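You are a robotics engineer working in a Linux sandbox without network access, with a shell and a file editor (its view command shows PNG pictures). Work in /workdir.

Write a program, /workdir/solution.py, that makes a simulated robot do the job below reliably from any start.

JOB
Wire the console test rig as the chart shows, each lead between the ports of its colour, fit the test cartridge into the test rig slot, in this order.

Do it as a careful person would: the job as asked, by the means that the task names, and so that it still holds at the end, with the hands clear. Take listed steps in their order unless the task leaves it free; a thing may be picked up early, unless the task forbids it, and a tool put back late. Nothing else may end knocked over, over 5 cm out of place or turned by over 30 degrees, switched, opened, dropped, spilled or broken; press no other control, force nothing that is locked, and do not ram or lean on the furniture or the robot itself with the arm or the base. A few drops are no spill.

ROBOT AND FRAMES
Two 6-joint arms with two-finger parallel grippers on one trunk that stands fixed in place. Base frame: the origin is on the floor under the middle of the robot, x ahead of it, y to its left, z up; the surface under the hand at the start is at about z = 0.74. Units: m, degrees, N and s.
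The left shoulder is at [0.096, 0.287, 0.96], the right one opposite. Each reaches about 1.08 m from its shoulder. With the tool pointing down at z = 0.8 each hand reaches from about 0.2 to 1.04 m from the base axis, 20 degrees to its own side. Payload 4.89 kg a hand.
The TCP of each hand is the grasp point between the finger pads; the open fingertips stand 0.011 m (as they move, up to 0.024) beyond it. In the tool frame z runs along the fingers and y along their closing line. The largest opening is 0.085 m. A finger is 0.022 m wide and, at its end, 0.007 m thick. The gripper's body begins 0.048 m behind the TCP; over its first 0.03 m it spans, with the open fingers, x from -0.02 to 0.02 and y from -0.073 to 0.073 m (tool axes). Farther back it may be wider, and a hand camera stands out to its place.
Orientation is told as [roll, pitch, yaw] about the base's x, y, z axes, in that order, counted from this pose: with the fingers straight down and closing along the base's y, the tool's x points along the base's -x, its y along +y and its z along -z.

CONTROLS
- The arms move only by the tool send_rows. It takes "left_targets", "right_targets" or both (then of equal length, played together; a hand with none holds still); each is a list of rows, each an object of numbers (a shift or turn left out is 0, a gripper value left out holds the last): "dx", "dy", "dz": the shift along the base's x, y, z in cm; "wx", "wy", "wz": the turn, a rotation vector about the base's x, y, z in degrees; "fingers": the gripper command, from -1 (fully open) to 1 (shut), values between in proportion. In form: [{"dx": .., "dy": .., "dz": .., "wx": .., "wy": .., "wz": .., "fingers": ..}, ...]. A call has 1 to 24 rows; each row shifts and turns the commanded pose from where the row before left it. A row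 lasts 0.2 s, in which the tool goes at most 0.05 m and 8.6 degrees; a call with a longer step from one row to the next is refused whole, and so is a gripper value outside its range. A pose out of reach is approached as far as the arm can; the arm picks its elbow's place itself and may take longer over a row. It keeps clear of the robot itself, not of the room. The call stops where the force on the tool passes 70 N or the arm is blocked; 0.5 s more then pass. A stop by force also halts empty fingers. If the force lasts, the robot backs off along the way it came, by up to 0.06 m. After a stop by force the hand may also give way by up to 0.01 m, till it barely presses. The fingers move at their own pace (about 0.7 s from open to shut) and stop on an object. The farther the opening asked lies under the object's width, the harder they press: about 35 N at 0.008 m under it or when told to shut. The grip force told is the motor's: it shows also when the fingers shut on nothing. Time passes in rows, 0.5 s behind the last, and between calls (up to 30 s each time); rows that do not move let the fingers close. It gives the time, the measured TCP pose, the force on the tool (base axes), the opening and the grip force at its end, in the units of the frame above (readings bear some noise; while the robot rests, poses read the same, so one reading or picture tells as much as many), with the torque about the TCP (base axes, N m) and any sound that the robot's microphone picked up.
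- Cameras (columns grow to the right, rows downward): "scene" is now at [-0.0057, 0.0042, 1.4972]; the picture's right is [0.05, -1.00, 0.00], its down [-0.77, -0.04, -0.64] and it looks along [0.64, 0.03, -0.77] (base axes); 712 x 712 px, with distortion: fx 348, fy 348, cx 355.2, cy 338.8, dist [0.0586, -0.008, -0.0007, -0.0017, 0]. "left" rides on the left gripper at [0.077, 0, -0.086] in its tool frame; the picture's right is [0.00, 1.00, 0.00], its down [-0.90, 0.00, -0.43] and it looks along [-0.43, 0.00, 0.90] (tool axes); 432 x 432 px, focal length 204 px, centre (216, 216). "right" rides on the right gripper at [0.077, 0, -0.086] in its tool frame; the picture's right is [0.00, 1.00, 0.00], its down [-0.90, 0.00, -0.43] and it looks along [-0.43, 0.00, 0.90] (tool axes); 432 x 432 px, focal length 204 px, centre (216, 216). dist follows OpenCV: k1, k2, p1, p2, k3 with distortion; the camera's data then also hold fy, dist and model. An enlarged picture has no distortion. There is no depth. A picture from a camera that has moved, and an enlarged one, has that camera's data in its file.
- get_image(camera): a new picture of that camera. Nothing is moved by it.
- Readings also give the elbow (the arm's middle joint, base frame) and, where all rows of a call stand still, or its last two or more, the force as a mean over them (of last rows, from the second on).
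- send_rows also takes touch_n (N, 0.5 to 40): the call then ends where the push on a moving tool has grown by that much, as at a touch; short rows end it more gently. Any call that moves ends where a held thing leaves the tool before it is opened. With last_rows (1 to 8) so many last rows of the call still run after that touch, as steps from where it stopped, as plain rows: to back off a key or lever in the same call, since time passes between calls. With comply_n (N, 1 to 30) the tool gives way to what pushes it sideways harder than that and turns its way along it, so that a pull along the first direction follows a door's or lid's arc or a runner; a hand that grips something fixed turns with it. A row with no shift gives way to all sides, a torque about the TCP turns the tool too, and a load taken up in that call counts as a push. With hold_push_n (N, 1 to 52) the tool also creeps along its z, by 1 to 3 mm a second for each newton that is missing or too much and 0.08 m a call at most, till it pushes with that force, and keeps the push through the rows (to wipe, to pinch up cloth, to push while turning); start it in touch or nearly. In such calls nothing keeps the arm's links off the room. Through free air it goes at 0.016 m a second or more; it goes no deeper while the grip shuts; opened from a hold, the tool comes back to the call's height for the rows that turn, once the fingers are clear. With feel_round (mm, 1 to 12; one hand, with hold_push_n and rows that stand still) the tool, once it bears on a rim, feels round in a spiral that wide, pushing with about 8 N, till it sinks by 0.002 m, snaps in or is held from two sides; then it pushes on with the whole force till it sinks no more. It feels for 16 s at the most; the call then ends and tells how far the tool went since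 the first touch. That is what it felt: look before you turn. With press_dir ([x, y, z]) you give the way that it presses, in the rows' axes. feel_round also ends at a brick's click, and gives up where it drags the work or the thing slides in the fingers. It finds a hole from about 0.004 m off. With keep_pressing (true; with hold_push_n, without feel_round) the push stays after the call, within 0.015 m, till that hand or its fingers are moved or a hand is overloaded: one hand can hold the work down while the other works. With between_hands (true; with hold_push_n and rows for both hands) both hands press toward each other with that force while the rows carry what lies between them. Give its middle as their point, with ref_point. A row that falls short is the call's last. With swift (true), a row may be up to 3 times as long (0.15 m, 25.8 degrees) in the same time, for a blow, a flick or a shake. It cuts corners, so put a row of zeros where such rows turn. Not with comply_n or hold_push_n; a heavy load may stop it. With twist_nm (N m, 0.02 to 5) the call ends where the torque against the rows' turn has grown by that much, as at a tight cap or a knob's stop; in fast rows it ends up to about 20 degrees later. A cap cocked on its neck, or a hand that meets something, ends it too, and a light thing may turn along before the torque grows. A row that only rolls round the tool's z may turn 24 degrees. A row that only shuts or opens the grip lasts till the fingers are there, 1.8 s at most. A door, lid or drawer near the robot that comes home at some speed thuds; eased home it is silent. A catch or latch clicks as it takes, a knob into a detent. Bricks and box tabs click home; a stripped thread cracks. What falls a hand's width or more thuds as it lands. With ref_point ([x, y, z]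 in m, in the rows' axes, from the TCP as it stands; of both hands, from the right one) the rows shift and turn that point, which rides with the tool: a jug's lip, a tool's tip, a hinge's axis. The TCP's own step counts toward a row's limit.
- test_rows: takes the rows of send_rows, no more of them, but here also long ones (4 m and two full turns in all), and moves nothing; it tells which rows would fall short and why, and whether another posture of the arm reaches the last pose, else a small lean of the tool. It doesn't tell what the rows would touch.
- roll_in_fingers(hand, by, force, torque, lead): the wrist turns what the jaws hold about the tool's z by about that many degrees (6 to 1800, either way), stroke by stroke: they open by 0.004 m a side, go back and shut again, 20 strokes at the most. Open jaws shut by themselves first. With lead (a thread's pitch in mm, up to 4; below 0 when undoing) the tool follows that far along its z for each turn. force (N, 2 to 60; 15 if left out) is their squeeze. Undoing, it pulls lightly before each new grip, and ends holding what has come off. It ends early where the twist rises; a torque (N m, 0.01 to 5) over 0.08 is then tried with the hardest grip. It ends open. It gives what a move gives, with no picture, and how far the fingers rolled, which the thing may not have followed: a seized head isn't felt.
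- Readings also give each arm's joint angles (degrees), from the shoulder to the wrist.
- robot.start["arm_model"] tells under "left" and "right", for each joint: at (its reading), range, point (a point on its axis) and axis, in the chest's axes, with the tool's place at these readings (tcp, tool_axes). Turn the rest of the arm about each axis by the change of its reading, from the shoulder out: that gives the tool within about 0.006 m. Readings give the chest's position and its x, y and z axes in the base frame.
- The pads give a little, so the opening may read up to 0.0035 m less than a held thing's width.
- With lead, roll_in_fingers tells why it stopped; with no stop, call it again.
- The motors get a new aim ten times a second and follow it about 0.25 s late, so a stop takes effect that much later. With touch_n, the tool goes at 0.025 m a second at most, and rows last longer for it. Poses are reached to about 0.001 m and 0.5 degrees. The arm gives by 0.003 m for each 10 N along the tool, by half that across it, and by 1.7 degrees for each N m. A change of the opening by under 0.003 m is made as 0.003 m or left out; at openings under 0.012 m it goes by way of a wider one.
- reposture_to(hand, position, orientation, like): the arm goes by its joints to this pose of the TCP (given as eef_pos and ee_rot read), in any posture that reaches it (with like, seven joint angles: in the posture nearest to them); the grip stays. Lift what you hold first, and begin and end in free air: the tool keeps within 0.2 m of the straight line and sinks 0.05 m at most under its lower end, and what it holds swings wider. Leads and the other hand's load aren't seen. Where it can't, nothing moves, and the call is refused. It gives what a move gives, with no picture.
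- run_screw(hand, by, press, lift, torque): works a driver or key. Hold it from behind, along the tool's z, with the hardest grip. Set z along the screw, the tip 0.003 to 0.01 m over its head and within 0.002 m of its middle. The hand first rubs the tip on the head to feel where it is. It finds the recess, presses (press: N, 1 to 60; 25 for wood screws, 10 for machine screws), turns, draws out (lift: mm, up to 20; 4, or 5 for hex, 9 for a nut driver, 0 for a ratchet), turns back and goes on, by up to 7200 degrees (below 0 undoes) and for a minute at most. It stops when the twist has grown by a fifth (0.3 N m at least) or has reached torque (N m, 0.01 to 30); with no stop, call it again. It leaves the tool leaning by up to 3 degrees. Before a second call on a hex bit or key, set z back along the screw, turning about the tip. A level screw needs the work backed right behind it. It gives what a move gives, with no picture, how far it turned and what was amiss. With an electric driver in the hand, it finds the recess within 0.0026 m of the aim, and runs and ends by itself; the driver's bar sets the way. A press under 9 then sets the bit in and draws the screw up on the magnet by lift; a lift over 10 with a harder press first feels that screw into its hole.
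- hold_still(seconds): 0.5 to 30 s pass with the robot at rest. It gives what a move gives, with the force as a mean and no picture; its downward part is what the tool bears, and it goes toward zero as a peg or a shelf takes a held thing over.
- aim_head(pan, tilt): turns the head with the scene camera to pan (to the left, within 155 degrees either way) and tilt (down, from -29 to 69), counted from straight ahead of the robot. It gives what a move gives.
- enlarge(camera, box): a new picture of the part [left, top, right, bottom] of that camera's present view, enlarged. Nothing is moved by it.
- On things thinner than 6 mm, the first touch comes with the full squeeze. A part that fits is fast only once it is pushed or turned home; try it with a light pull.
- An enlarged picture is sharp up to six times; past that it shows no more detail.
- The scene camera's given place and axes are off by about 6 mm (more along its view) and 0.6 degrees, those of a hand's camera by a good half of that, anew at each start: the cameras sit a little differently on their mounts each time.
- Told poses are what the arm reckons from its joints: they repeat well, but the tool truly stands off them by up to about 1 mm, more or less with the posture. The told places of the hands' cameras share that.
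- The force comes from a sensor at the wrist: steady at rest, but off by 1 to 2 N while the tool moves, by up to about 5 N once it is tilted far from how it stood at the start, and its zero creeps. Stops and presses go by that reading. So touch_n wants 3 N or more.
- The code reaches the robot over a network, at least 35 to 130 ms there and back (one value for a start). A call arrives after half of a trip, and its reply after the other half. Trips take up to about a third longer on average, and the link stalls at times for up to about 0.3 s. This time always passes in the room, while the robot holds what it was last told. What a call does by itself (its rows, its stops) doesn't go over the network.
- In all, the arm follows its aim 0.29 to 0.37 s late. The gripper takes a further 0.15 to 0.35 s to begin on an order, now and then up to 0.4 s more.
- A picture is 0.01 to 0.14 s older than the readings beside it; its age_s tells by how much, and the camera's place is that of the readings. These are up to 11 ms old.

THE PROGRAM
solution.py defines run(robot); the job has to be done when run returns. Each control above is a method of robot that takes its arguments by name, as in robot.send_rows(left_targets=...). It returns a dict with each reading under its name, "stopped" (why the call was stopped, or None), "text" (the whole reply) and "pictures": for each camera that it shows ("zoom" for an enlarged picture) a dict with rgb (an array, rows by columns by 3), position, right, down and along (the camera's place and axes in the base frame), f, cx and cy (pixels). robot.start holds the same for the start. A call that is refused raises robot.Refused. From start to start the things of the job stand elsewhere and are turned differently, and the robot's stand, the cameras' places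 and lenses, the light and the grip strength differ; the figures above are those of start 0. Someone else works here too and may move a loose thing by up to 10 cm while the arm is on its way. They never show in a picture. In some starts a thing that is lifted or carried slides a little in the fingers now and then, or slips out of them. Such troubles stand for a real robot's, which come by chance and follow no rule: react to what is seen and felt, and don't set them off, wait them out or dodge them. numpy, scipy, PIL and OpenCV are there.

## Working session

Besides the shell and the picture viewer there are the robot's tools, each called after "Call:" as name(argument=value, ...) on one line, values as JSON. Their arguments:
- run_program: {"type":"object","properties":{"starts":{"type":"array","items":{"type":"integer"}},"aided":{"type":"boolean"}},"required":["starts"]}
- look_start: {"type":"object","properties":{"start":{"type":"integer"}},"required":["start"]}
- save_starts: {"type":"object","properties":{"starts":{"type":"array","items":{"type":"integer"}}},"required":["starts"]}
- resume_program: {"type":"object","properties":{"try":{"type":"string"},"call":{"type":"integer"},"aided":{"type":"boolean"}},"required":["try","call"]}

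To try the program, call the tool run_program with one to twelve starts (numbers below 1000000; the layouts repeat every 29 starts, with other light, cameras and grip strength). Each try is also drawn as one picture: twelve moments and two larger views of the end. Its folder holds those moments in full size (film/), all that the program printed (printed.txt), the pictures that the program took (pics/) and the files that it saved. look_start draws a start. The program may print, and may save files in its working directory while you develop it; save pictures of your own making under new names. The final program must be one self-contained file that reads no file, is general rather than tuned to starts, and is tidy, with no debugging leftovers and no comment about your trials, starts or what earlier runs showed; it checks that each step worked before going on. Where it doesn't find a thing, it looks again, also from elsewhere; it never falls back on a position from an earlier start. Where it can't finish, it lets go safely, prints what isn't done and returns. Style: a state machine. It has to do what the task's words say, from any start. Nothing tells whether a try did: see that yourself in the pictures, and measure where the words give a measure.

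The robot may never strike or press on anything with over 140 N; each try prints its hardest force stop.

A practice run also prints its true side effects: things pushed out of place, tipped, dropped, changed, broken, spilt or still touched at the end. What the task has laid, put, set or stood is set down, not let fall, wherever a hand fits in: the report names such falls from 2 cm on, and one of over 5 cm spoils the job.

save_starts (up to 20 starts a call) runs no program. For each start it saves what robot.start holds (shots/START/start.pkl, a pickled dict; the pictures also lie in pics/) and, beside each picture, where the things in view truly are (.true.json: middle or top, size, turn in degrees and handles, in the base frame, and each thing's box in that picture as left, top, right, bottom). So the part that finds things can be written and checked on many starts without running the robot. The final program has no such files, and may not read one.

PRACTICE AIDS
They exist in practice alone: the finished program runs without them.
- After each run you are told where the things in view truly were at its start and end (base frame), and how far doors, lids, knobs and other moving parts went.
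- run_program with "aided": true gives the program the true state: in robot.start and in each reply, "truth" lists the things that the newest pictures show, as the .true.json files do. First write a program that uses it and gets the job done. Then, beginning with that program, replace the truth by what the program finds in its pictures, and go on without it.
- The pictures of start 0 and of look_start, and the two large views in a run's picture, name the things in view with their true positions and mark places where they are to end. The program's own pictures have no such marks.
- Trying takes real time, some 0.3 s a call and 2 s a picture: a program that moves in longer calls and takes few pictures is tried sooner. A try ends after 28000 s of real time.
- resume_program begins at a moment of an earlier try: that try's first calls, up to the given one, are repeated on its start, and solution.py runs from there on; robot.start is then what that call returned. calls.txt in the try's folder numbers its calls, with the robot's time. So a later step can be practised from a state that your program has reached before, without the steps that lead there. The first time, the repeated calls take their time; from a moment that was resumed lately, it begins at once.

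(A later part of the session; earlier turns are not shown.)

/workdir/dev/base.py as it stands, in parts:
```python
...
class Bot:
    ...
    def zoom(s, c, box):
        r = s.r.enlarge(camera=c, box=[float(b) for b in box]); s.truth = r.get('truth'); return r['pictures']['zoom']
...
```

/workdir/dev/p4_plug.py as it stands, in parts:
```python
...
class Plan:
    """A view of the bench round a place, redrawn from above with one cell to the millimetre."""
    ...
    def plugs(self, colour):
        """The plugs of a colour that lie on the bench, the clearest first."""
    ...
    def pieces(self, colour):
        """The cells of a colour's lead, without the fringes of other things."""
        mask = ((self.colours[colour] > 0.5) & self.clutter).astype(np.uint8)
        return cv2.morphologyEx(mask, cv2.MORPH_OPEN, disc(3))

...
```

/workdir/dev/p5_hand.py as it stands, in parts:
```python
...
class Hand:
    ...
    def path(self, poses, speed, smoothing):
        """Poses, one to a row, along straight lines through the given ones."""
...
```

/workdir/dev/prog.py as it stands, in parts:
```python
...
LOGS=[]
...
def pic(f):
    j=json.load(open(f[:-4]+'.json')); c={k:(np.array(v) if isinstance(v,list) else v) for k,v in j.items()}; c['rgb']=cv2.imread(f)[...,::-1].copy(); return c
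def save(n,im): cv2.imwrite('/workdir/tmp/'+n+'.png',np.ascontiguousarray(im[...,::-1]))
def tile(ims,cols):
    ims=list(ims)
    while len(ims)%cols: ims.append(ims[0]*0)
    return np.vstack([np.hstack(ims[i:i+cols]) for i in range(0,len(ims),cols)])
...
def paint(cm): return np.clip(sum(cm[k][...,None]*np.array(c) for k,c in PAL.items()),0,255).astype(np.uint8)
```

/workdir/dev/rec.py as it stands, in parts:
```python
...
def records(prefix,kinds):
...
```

```bash
cd /workdir; cat > dev/sum1.py <<'E'
import sys,glob,re
for f in sorted(glob.glob(f'runs/{sys.argv[1]}_start*/log.txt')):
    print('---',f); row=''
    for l in open(f):
        w=l.split()
        if len(w)<3: continue
        if w[2]=='inhand': pre=re.search(r'err(\[.*?\]).*dpitch (\S+)',l); pre=f'{pre[1]} {pre[2]}' if pre else ''
        elif w[2]=='TRIAL':
            if row: print(re.sub(' +',' ',row))
            row=' '.join(w[3:]).ljust(14)+' | '+pre; t0=float(w[1])
        elif w[2] in('push','wiggle'):
            m=re.search(r'(snap|-) (\[.*?\]) p(\S+)',l); row+=f' | {w[2]} {m[1]} {m[2]} p{m[3]} {float(w[1])-t0:.0f}s'
        elif w[2]=='truth': m=re.search(r'true (\S+)\)',l); row+=f' tp {m[1]}' if m else ''
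        elif w[2]=='heard' and w[3]!='snap': row+=' '+w[3]
        elif w[2].startswith('pull'): row+=' '+w[2]
        elif w[2]=='STOP' and 'sank and' not in l: row+=' STOP '+l.split('hand):')[1][:40].strip()
    print(re.sub(' +',' ',row))
E
python3 dev/sum1.py 012
```

```text
--- runs/012_start1/log.txt
plain 0 0 0 | [ 2.4 -0.3 0.6] -1.4 | push snap [ 0.9 -1.1 -0.8] p-0.7 8s tp 1 pull3 pull6 pull10 pop pull15
feel 0 0 0 | [2.3 0.3 0.7] -1.0 | push snap [ 1.8 -0.6 -0.7] p-4.0 10s tp -2 pop
feel 0 3 0 | [ 2.1 -0.8 0.1] -2.7 | push snap [ 1.1 -1.2 -0.7] p-3.5 13s tp -1 pop
feel 0 -3 0 | [ 2.2 -1.1 0.8] -2.1 | push snap [ 0.6 -0.9 -0.8] p-4.1 13s tp -1 pop
feel 3 0 0 | [ 1.4 -0.9 0.5] -2.2 | push snap [ 0.6 -0.3 -0.6] p-4.5 13s tp -2 pop
feel 0 0 7 | [ 1.2 -0.6 0.8] -1.7 | push snap [ 1.1 -0.3 -0.9] p-2.4 17s tp 1 pop
feel 0 0 -7 | [ 2.1 -0.8 0.6] -2.1 | push - [-3.4 -0.4 0.8] p-16.0 15s | wiggle - [-4.9 -0.6 0.6] p-16.9 17s tp -14
plain 0 0 4 | [ 2. -1.5 0.2] -2.5 | push - [-1.8 -0.9 -1.3] p3.0 8s | wiggle snap [ 1.6 -1. -0.8] p2.6 10s tp 4 pop
plain 0 0 -4 | [ 2.6 -0.5 0.4] -1.2 | push snap [ 1.3 -0.7 -0.6] p-4.6 8s tp -3 pop
plain 0 0 8 | [ 2.1 -0.6 0.9] -2.3 | push - [-4. -0.7 -1.9] p7.2 8s | wiggle - [-2.6 -1. -1.7] p6.8 11s tp 10
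comply 0 0 8 | [ 2.5 -0.6 0.4] -1.3 | push - [-3.7 -1. -1.6] p7.0 8s | wiggle - [-1.9 -0.8 -1.9] p6.3 10s tp 9
comply 0 0 -8 | [ 1.7 -1.1 0.5] -2.0 | push - [-2.5 -0.9 -0.3] p-9.3 8s | wiggle snap [-2.2 -0.7 -0.6] p-10.2 10s tp -7 pop
feel 0 4 4 | [ 1.9 -0.7 0.2] -2.6 | push snap [ 2.4 -0.7 -1. ] p-2.4 14s tp 0 pop
feel 0 -4 -4 | [ 2.4 -0.4 0.9] -1.8 | push snap [ 1.3 -0.6 -0.8] p-5.9 12s tp -4 pop
--- runs/012_start2/log.txt
plain 0 0 0 | [ 2.3 0.2 -0.4] -2.3 | push snap [ 1.3 0.1 -0.5] p-0.8 7s tp 1 pull3 pull6 pull10 pop pull15
feel 0 0 0 | [ 2.5 -0.1 -0.7] -1.0 | push snap [ 1.9 0. -0.4] p-5.5 10s tp -2 pop
feel 0 3 0 | [ 2.1 -0.2 0. ] -1.8 | push snap [ 1.3 0.1 -0.1] p-5.9 10s tp -4 pop
feel 0 -3 0 | [1.9 0.4 0.4] -1.3 | push snap [ 1.3 0.2 -0.6] p-4.7 12s tp -1 pop
feel 3 0 0 | [1.4 0. 0.5] -2.0 | push snap [ 1.3 1. -0.1] p-5.4 10s tp -2 pop
feel 0 0 7 | [2. 0.6 0.7] -1.0 | push snap [ 0.9 0.1 -0.1] p-2.1 15s tp 0 pop
feel 0 0 -7 | [ 1.2 -0.2 0.3] -1.0 | push - [-3.2 -0.2 1.6] p-14.4 16s | wiggle - [-1.8 0.5 1.4] p-15.2 18s tp -13
plain 0 0 4 | [1.8 0. 0.1] -1.0 | push - [ 3. 0.6 -1.2] p3.5 8s | wiggle snap [ 9.6 0.9 -0.7] p2.8 11s tp 2 pop
plain 0 0 -4 | [ 2.1 -0.3 -0.1] -0.5 | push - [ 5.2 1. -0.5] p-5.2 8s | wiggle snap [12.7 1.4 -1. ] p-4.6 10s tp -3 pop
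plain 0 0 8 | [ 2.3 -0.5 0.2] -0.1 | push - [ 7.4 1.2 -1.9] p7.1 9s | wiggle - [10.1 1.2 -1.4] p6.9 11s tp 7
comply 0 0 8 | [ 2.7 0.3 -0.3] 0.1 | push - [ 5.8 1.3 -1.6] p7.6 8s | wiggle - [10.3 1.5 -1.3] p6.7 10s tp 6
comply 0 0 -8 | [ 2.6 -0. -0.2] -0.2 | push - [5.3 1.2 0.3] p-8.4 8s | wiggle - [ 8.4 1.4 -0.1] p-9.2 10s tp -9
feel 0 4 4 | [ 2.4 -0.1 -0.5] 0.7 | push snap [16.3 1.6 -0.6] p-0.3 15s tp -1 pop
feel 0 -4 -4 | [ 2.4 -0.2 -0.1] -0.4 | push - [12. 1.5 -0.2] p-8.8 13s | wiggle - [11.9 2.3 0.1] p-9.5 16s tp -9
--- runs/012_start3/log.txt
plain 0 0 0 | [ 1.4 0.5 -0.8] -0.6 | push snap [ 2.4 -0.2 -1.1] p-0.8 8s tp 0 pull3 pull6 pull10 pop pull15
feel 0 0 0 | [ 1.3 -0.5 -0.9] -1.3 | push snap [ 2.2 -0. -0.9] p-4.2 12s tp -2 pop
feel 0 3 0 | [ 0.8 0.1 -1.4] -1.8 | push snap [ 2.3 0.3 -0.7] p-4.4 12s tp -2 pop
feel 0 -3 0 | [ 1.5 -0.3 -0.4] -1.2 | push snap [ 2. -0. -0.8] p-4.3 12s tp -2 pop
feel 3 0 0 | [ 1.7 -0.6 -0.9] -1.4 | push snap [ 2.4 -0.1 -0.3] p-4.7 13s tp -3 pop
feel 0 0 7 | [ 1.5 0.4 -0.6] -1.4 | push snap [ 1.8 0.5 -0.3] p1.1 17s tp 0 pop
feel 0 0 -7 | [ 1.8 0.2 -1.3] -0.4 | push - [-2.6 0. 0.7] p-16.2 20s | wiggle - [-3.2 0.1 0.7] p-17.4 22s tp -16
plain 0 0 4 | [ 1.3 -0.1 -0.3] -0.2 | push snap [ 2.4 -0.1 -1.4] p3.6 8s tp 5 pop
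plain 0 0 -4 | [ 1.6 -0.9 -0.8] -1.6 | push snap [ 2.3 -0.2 -0.9] p-4.5 8s tp -3 pop
plain 0 0 8 | [ 2.1 0.1 -0.5] -0.4 | push - [-1.1 -0.2 -2.3] p7.3 8s | wiggle - [ 0.4 0.1 -2.4] p6.8 10s tp 11
comply 0 0 8 | [ 1.2 -0.2 -1.1] -0.5 | push - [-1.6 -0.2 -2. ] p6.7 8s | wiggle - [ 1.8 -0. -1.8] p5.7 10s tp 7
comply 0 0 -8 | [ 1.5 -0.2 -1.1] -1.0 | push - [-1.8 0.3 -0.2] p-9.5 8s | wiggle snap [ 1.7 0.2 -1.1] p-10.2 10s tp -7 pop
feel 0 4 4 | [ 1.5 -0.6 -0.6] -1.3 | push snap [ 2.8 0.1 -1.3] p-4.5 14s tp -2 pop
feel 0 -4 -4 | [ 1.6 0.2 -1.4] -2.1 | push - [ 1.3 -0.1 -1. ] p-9.4 14s | wiggle snap [ 2.5 0.1 -2.1] p-10.1 16s tp -4 pop
--- runs/012_start5/log.txt
plain 0 0 0 | [ 1.1 -0.1 -0.8] -0.5 | push snap [ 1.5 0.9 -0.2] p-0.6 8s tp 1 pull3 pull6 pull10 pop pull15
feel 0 0 0 | [ 1.9 -0.6 -0.5] -0.9 | push snap [ 1.4 0.7 -0.2] p-3.6 10s tp 0 pop
feel 0 3 0 | [ 1.3 -0.1 -0.4] -1.2 | push snap [1.3 0.5 0.4] p-4.7 10s tp -3 pop
feel 0 -3 0 | [ 1.3 -0.8 -0.7] -1.1 | push snap [ 1.2 0.8 -0.4] p-4.9 12s tp -1 pop
feel 3 0 0 | [ 1.2 -1.2 -0.8] -0.6 | push snap [0.2 1.4 0.3] p-4.1 10s tp -2 pop
feel 0 0 7 | [ 1.4 -0.4 -0.7] -1.3 | push snap [ 1.2 0.7 -0. ] p-2.3 16s tp 0 pop
feel 0 0 -7 | [ 1.4 -0.8 0.3] 0.2 | push - [-4.3 0.4 2.4] p-15.4 17s | wiggle - [-2.7 1.1 2.6] p-16.3 20s tp -16
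plain 0 0 4 | [ 0.3 -0.3 -0.1] -0.6 | push - [-0.3 1.3 -0.9] p3.1 8s | wiggle snap [ 3.9 1.4 -1.4] p3.2 11s tp 7 pop
plain 0 0 -4 | [ 0.8 -0.7 0.4] 1.1 | push - [1.2 1.1 0.9] p-4.6 9s | wiggle snap [2.8 1.7 1. ] p-4.9 11s tp -5 pop
plain 0 0 8 | [ 2. -0.2 -1. ] 1.3 | push - [ 2. 1.5 -0.8] p7.3 8s | wiggle - [ 3.5 1.8 -1.3] p6.9 11s tp 9
comply 0 0 8 | [ 1.2 -1. -0.3] 2.2 | push - [-1.5 -0.1 -2.3] p6.9 8s | wiggle - [-1.3 0. -2.7] p6.1 10s tp 5
comply 0 0 -8 | [ 0.6 -0.3 -0.3] 3.3 | push - [-4.8 0.1 1.6] p-7.9 8s | wiggle - [-3.2 0.2 2.6] p-8.0 10s tp -11
feel 0 4 4 | [ 1.6 -0.5 -0.8] 1.5 | push - [4.6 1.5 0.7] p2.3 15s STOP the force on the tool passed its limit | wiggle - [7.2 2. 0.4] p6.4 16s tp 4
feel 0 -4 -4 | [ 1. -0.7 0. ] 2.0 | push - [3.3 2.8 1.7] p-4.6 18s | wiggle - [4.4 2.1 1.2] p-5.1 20s tp -7
--- runs/012_start6/log.txt
plain 0 0 0 | [ 2.2 1. -2.3] -0.4 | push snap [ 1.7 0.3 -1.1] p-0.9 8s tp 0 pull3 pull6 pull10 pull15 pop
feel 0 0 0 | [ 2.4 1.3 -2.3] 0.0 | push snap [ 1.9 -0.1 -1.9] p-9.1 11s tp -1 pop
feel 0 3 0 | [ 1.1 0.6 -1.6] -0.6 | push snap [ 0.5 0.2 -0.3] p-5.3 11s tp -2 pop
feel 0 -3 0 | [ 0.6 1.1 -0.9] -0.3 | push snap [ 0.5 -0.1 0.2] p-4.8 12s tp -3 pop
feel 3 0 0 | [ 1.4 0.9 -0.8] -0.6 | push snap [ 0.3 -0.1 0. ] p-4.8 12s tp -3 pop
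feel 0 0 7 | [ 0.4 1.4 -0.7] -1.2 | push snap [0.2 0.4 0.1] p-2.2 16s tp -1 pop
feel 0 0 -7 | [ 1.3 1.3 -1. ] -1.4 | push - [-4.6 0.1 -0.1] p-9.2 18s | wiggle - [-1.6 0.1 -0.9] p-8.1 21s tp -3
plain 0 0 4 | [ 0.5 1.2 -0.9] -2.0 | push - [-5.3 -0.1 -1.1] p2.9 8s | wiggle - [-0.1 0.2 -0.4] p3.2 10s tp 3
plain 0 0 -4 | [ 1.6 1. -2.1] -0.6 | push - [-3.1 -0.3 -0.3] p-4.8 8s | wiggle snap [ 1.5 -0.1 -0.8] p-4.2 10s tp -2 pop
plain 0 0 8 | [ 1.8 1.4 -2.1] -0.3 | push - [-4.3 -0.4 -1.8] p7.4 8s | wiggle - [-0.2 -0.3 -1. ] p6.7 10s tp 4
comply 0 0 8 | [ 2.6 0.5 -2.6] 1.1 | push - [-2.6 -0. -2. ] p6.6 8s | wiggle - [ 2. -0.1 -1.8] p5.9 10s tp 3
comply 0 0 -8 | [ 3.5 1.3 -2.9] 1.6 | push - [-4.5 -0.2 -0.4] p-9.8 8s | wiggle - [-1. -0.1 -2.3] p-10.8 12s tp -5
feel 0 4 4 | [ 3. 2. -2.1] 1.1 | push - [ 1.7 -0.4 -0.7] p-1.6 14s | wiggle - [ 2.1 -0.6 -1.2] p-2.6 16s tp -1
feel 0 -4 -4 | [ 1.5 1.6 -2.1] -0.3 | push - [-1.7 0.1 -0.2] p-4.4 11s | wiggle - [ 1.3 -0. -0.8] p-3.7 14s tp -2
--- runs/012_start9/log.txt
plain 0 0 0 | [1.9 0.1 1. ] 0.4 | push snap [ 0.8 0.4 -0.3] p-0.8 8s tp 0 pull3 pull6 pull10 pull15 pop
feel 0 0 0 | [ 1. -0.7 1. ] 0.1 | push snap [ 0.4 0.4 -0.6] p-4.0 11s tp -2 pop
feel 0 3 0 | [ 1.8 -0.1 0.3] -0.3 | push - [-3.3 0.2 0.2] p-3.2 10s | wiggle snap [ 1.4 0.2 -2. ] p-5.1 14s tp 2 pop
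feel 0 -3 0 | [1.1 0.2 1.1] -1.0 | push snap [-0.1 0.7 -0. ] p-4.0 12s tp -2 pop
feel 3 0 0 | [0.9 0.1 0.8] -1.6 | push snap [-0.3 0.9 0. ] p-4.5 11s tp -2 pop
feel 0 0 7 | [0.7 0.2 0.7] -1.1 | push snap [-0.4 0.9 0.3] p-2.4 17s tp -1 pop
feel 0 0 -7 | [ 0.8 -0.7 1.3] -0.9 | push - [-4.7 1.9 0.4] p-10.6 16s | wiggle - [-2.2 0.6 -1.3] p-10.0 19s tp -2
plain 0 0 4 | [ 0.5 -0.2 1. ] -2.8 | push - [-4.6 -0.1 -1.3] p3.0 8s | wiggle - [-0.6 0.1 -0.6] p2.9 11s tp 3
plain 0 0 -4 | [ 1.3 -0. 0.5] -0.5 | push - [-3. 0.1 -0.1] p-4.1 9s | wiggle - [ 0.1 -0.1 -0.3] p-2.9 11s tp -2
plain 0 0 8 | [ 1. -0.4 0.3] -0.3 | push - [-4.1 -0.4 -1.8] p7.4 8s | wiggle - [ 0.1 -0.1 -1.3] p6.7 11s tp 4
comply 0 0 8 | [ 2.6 -0.6 -0.6] 1.6 | push - [-1.5 0.1 -2.6] p6.6 9s | wiggle - [ 0.7 -0.1 -2.5] p5.5 11s tp 3
comply 0 0 -8 | [ 3.7 0.1 -1.1] 3.0 | push - [-3.8 -0.3 -0.6] p-9.6 8s | wiggle - [-0.9 0.1 -2.2] p-9.1 11s tp -8
feel 0 4 4 | [ 3. 0.2 -1.2] 2.7 | push - [ 2.7 0.1 -1.9] p-2.2 17s | wiggle - [ 3. -0.5 -2.5] p-2.7 19s tp -2
feel 0 -4 -4 | [ 3. 0.6 -0.9] 2.3 | push - [ 1.7 -0.1 -1.6] p-2.2 14s | wiggle - [ 1.6 -0.3 -2.1] p-2.6 16s tp -3
```

```bash
cd /workdir
grep -h " port " runs/012_start*/log.txt | grep -v inhand; cd dev; python3 - <<'E'
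from prog import *
ims=[]
for s in (1,2,6):
    fs=sorted(glob.glob(f'../runs/012_start{s}/pics/*zoom.png'),key=lambda f:int(os.path.basename(f).split('_')[0]))
    ims+=[pic(f)['rgb'] for f in fs[15:19]]
save('a',tile(ims,4))
E
```

```text
 49  83.7 port None
 51  86.1 port None
 49  80.3 port [-0.1  0.1  0. ]
 49  79.9 port None
 51  82.2 port None
 49  81.2 port [ 0.1 -0.4  0. ]
 49  76.6 port [-0.   0.5  0. ]
 49  82.4 port [0.3 0.3 0. ]
```

View /workdir/tmp/a.png

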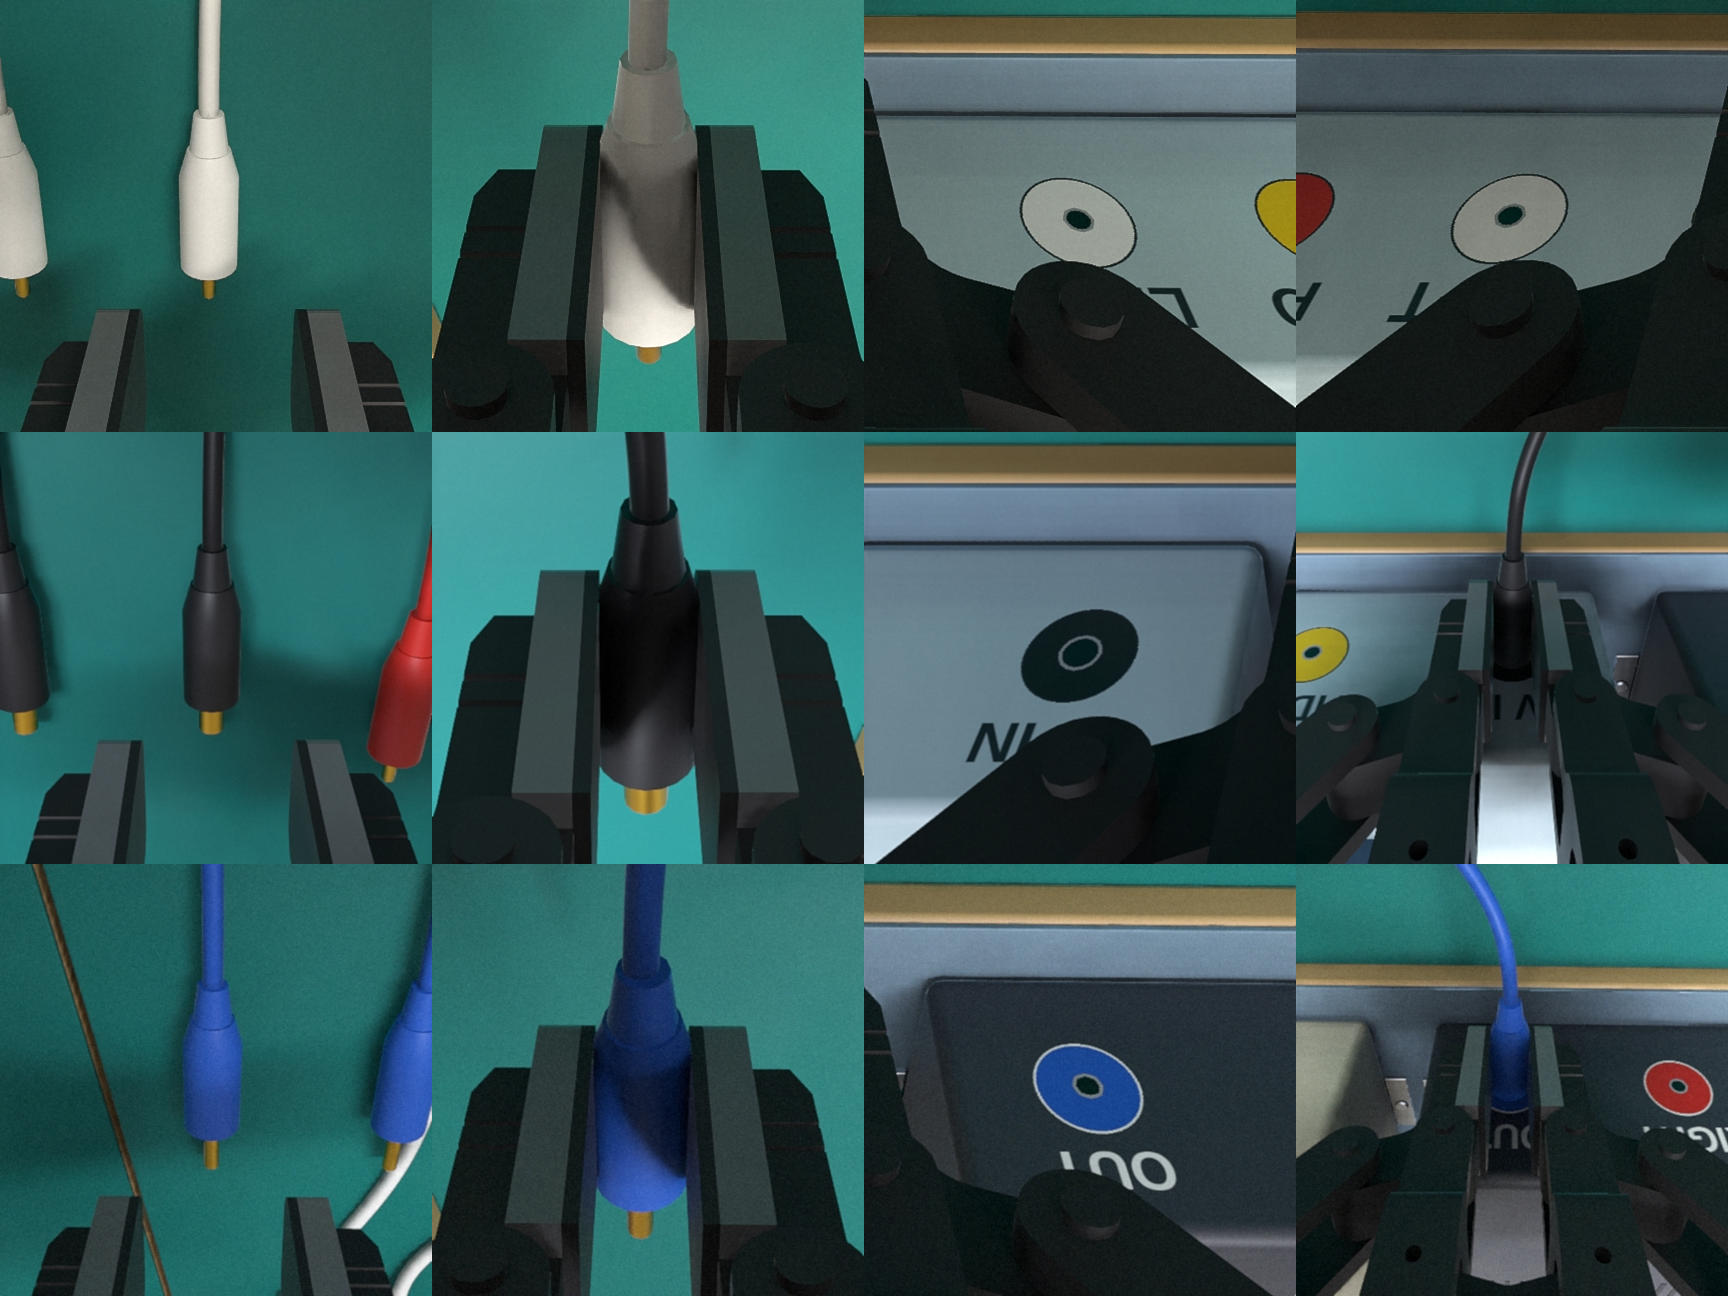

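```bash
cd /workdir; awk '$1>=194 && $1<=215' runs/011_start0/log.txt | cut -c1-160 | head -20; awk '$1>=57 && $1<=70' runs/011_start9/log.txt | cut -c1-160;  awk '$1>=200 && $1<=204' runs/011_start11/log.txt | cut -c1-160; cd dev; python3 - <<'E'
from rec import *
R=[r for r in records('011',['found'])]
ims=[]
for r in R:
    if (r['run'].endswith('t0') and r['colour']=='yellow') or (r['run'].endswith('t9') and len(ims)<0) or not r['plugs']:
        print(r['run'],r['colour'],r['middle'],len(r['plugs']),[(t[0].round(3),t[1]) for t in r['truth']][:2], r['view'].file[-13:])
        ims.append(r['view'].rgb)
r=[r for r in R if r['run'].endswith('t11') and r['colour']=='red'][1]; ims=ims[:3]+ims[-4:]+[r['view'].rgb]
save('a',tile(ims,4))
E
```

```text
194 336.0 heard snap
194 336.0 pushed True [-0.   1.1 -0.8] [-0.1  3.9 -1.1]
194 336.0 == release_plug red right
196 339.0 == choose_lead red right
196 339.0 == find_plug yellow right
199 345.9 found [] None
206 349.1 spot white [-0.0669 -0.0466  0.746 ]
206 349.1 spot red [-0.0828 -0.0794  0.746 ]
206 349.1 spot yellow [-0.0114  0.5793  0.746 ]
206 349.1 spot black [-0.0277  0.5278  0.746 ]
206 349.1 spot blue [ 0.0733 -0.5194  0.746 ]
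208 354.2 found [] None
210 356.6 found [] None
212 358.4 found [] None
214 360.7 found [] None
 57  93.4 heard snap
 57  93.4 pushed True [ 0.2 -0.6 -0.8] [-1.3  0.7 -2.1]
 57  93.4 == release_plug blue right
 59  96.5 == choose_lead blue right
 59  96.5 == find_plug blue right
 61  99.1 found [] None
 68 101.7 spot blue [-0.1    -0.3457  0.746 ]
 68 101.7 spot white [ 0.0955 -0.4836  0.746 ]
 68 101.7 spot red [-0.0944  0.4719  0.746 ]
 68 101.7 spot yellow [0.2403 0.4878 0.746 ]
 68 101.7 spot black [-0.0193  0.4885  0.746 ]
 70 107.1 found [] None
 70 107.1 == unplug blue right
200 323.4 heard snap
200 323.4 pushed True [ 0.2 -0.  -0.9] [-1.8  0.7 -0.5]
200 323.4 == release_plug red left
202 326.3 == choose_lead red left
202 326.3 == find_plug red left
204 328.6 found ['(-0.022,-0.129,0.7460 y-42 p0.0 s1.02) room 30'] None
204 328.6 == unplug red left
011_start0 yellow [-0.0815  0.5794  0.746 ] 0 [(array([-0.029,  0.53 ,  0.746]), np.float64(0.9042748876870803)), (array([-0.028,  0.488,  0.746]), np.float64(0.9042748876870803))] 233_zoom.json
011_start0 yellow [-0.0814  0.5793  0.746 ] 0 [(array([-0.029,  0.53 ,  0.746]), np.float64(0.9042748876870803)), (array([-0.028,  0.488,  0.746]), np.float64(0.9042748876870803))] 242_zoom.json
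011_start0 yellow [0.15  0.5   0.746] 0 [(array([-0.029,  0.53 ,  0.746]), np.float64(0.9042748876870803)), (array([-0.028,  0.488,  0.746]), np.float64(0.9042748876870803))] 244_zoom.json
011_start0 yellow [-0.05   0.56   0.746] 0 [(array([-0.029,  0.53 ,  0.746]), np.float64(0.9042748876870803)), (array([-0.028,  0.488,  0.746]), np.float64(0.9042748876870803))] 246_zoom.json
011_start0 yellow [-0.25   0.54   0.746] 0 [(array([-0.029,  0.53 ,  0.746]), np.float64(0.9042748876870803)), (array([-0.028,  0.488,  0.746]), np.float64(0.9042748876870803))] 248_zoom.json
011_start0 yellow [-0.15   0.3    0.746] 0 [(array([-0.029,  0.53 ,  0.746]), np.float64(0.9042748876870803)), (array([-0.028,  0.488,  0.746]), np.float64(0.9042748876870803))] 250_zoom.json
011_start0 yellow [-0.15   0.08   0.746] 0 [(array([-0.029,  0.53 ,  0.746]), np.float64(0.9042748876870803)), (array([-0.028,  0.488,  0.746]), np.float64(0.9042748876870803))] 252_zoom.json
011_start0 yellow [ 0.15  -0.5    0.746] 0 [(array([-0.024,  0.529,  0.746]), np.float64(0.4370152865065222)), (array([-0.024,  0.487,  0.746]), np.float64(0.4370152865065222))] 256_zoom.json
011_start0 yellow [-0.05  -0.56   0.746] 0 [(array([-0.024,  0.529,  0.746]), np.float64(0.4370152865065222)), (array([-0.024,  0.487,  0.746]), np.float64(0.4370152865065222))] 258_zoom.json
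011_start0 yellow [-0.25  -0.54   0.746] 0 [(array([-0.024,  0.529,  0.746]), np.float64(0.4370152865065222)), (array([-0.024,  0.487,  0.746]), np.float64(0.4370152865065222))] 260_zoom.json
011_start0 yellow [-0.15  -0.3    0.746] 0 [(array([-0.024,  0.529,  0.746]), np.float64(0.4370152865065222)), (array([-0.024,  0.487,  0.746]), np.float64(0.4370152865065222))] 262_zoom.json
011_start0 yellow [-0.15  -0.08   0.746] 0 [(array([-0.024,  0.529,  0.746]), np.float64(0.4370152865065222)), (array([-0.024,  0.487,  0.746]), np.float64(0.4370152865065222))] 264_zoom.json
011_start9 blue [-0.12   -0.3457  0.746 ] 0 [(array([-0.031,  0.538,  0.746]), np.float64(10.062162900414194)), (array([-0.024,  0.496,  0.746]), np.float64(10.062162900414194))] 075_zoom.json
011_start9 blue [-0.12   -0.3457  0.746 ] 0 [(array([-0.031,  0.538,  0.746]), np.float64(10.062162900414194)), (array([-0.024,  0.496,  0.746]), np.float64(10.062162900414194))] 085_zoom.json
```

View /workdir/tmp/a.png

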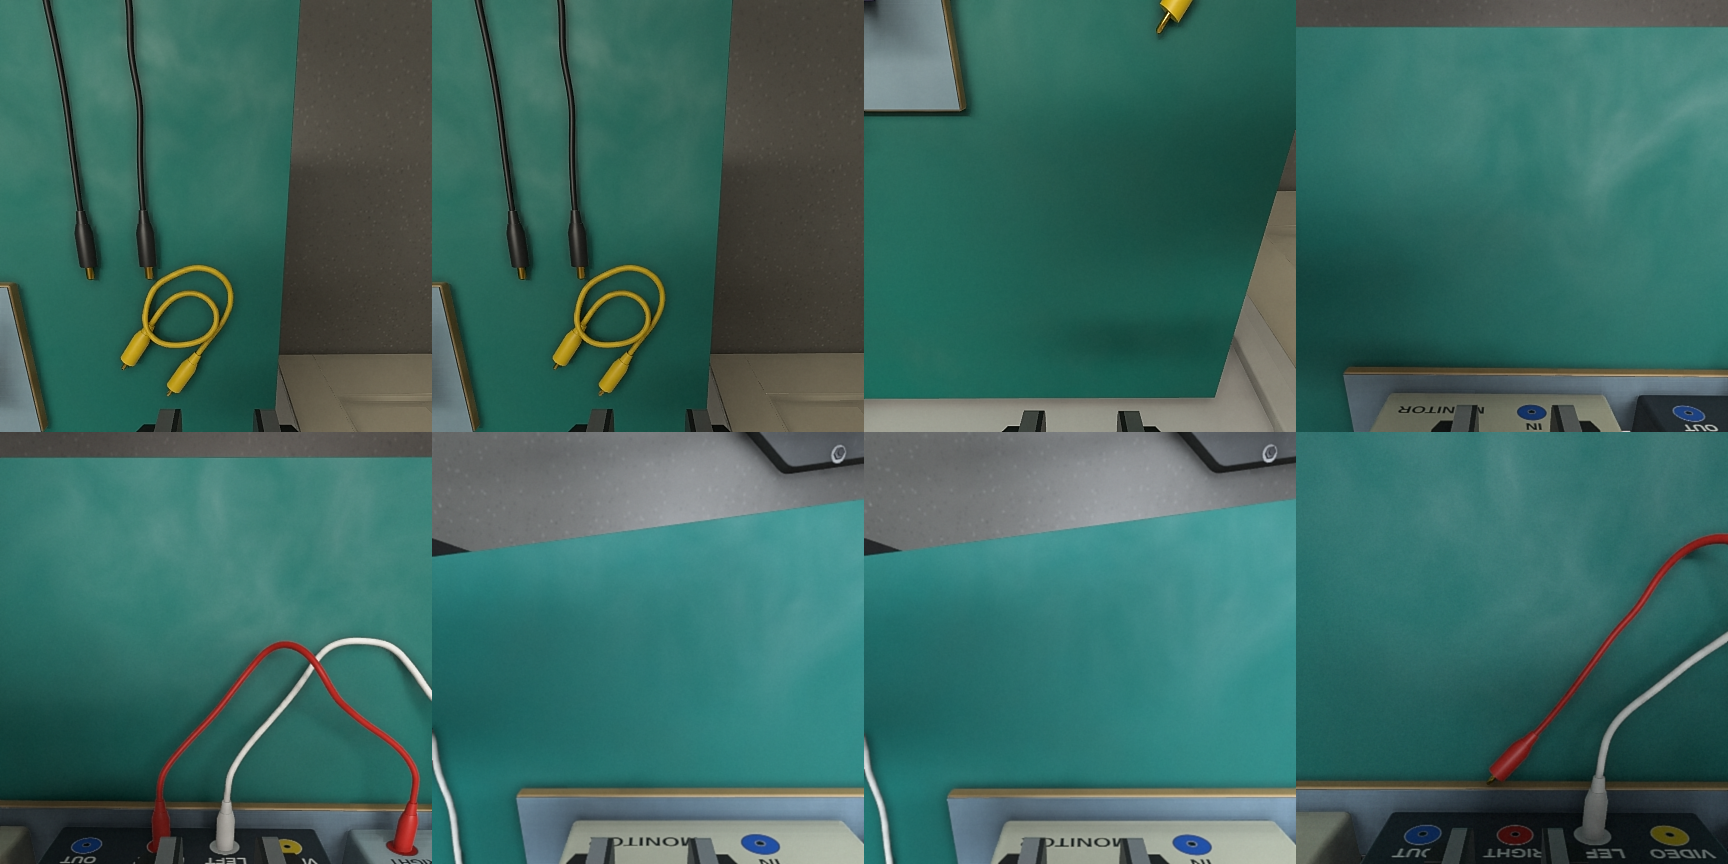

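```bash
cd /workdir/dev; python3 - <<'E'
from rec import *
R=[r for r in records('011',['found']) if r['run'].endswith('t0') and r['colour']=='yellow']
r=R[0]; p=Plan(r['view'],r['middle']); LOGS.clear(); print(p.plugs('yellow'),LOGS)
a=paint(p.colours); b=np.dstack([p.pieces('yellow')*255,p.clutter*255,p.seen*100]).astype(np.uint8)
ims=[cv2.resize(x,(432,432)) for x in (a,b)]
fs=sorted(glob.glob(f'../runs/011_start9/pics/*.png'),key=lambda f:int(os.path.basename(f).split('_')[0]))
for f in fs:
    n=int(os.path.basename(f).split('_')[0])
    if 'zoom' in f and 40<=n<=90: ims.append(cv2.resize(pic(f)['rgb'],(432,432)))
save('a',tile(ims[:16],4))
E
```

```text
[Plug(front=array([0.005 , 0.5823, 0.746 ]), yaw=np.float64(149.95027749096596), pitch=np.float64(-0.0002026946894849478), score=np.float64(0.5683831082450019)), Plug(front=array([0.0688, 0.5425, 0.746 ]), yaw=np.float64(-34.8459289978336), pitch=np.float64(-6.705265718717806e-06), score=np.float64(0.5091352542241414)), Plug(front=array([0.0454, 0.5081, 0.746 ]), yaw=np.float64(-32.384308795452235), pitch=np.float64(0.00013779943827287052), score=np.float64(0.4861759159300063))] [('cand', 'yellow', np.float32(1.0649058), np.float64(0.2), np.float64(0.0625), Plug(front=array([0.0688, 0.5425, 0.746 ]), yaw=np.float64(-34.8459289978336), pitch=np.float64(-6.705265718717806e-06), score=np.float64(0.5091352542241414))), ('cand', 'yellow', np.float32(1.0168611), np.float64(0.2), np.float64(0.041666666666666664), Plug(front=array([0.0454, 0.5081, 0.746 ]), yaw=np.float64(-32.384308795452235), pitch=np.float64(0.00013779943827287052), score=np.float64(0.4861759159300063))), ('cand', 'yellow', np.float32(0.984316), np.float64(0.1), np.float64(0.5208333333333334), Plug(front=array([0.005 , 0.5823, 0.746 ]), yaw=np.float64(149.95027749096596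), pitch=np.float64(-0.0002026946894849478), score=np.float64(0.5683831082450019)))]
```

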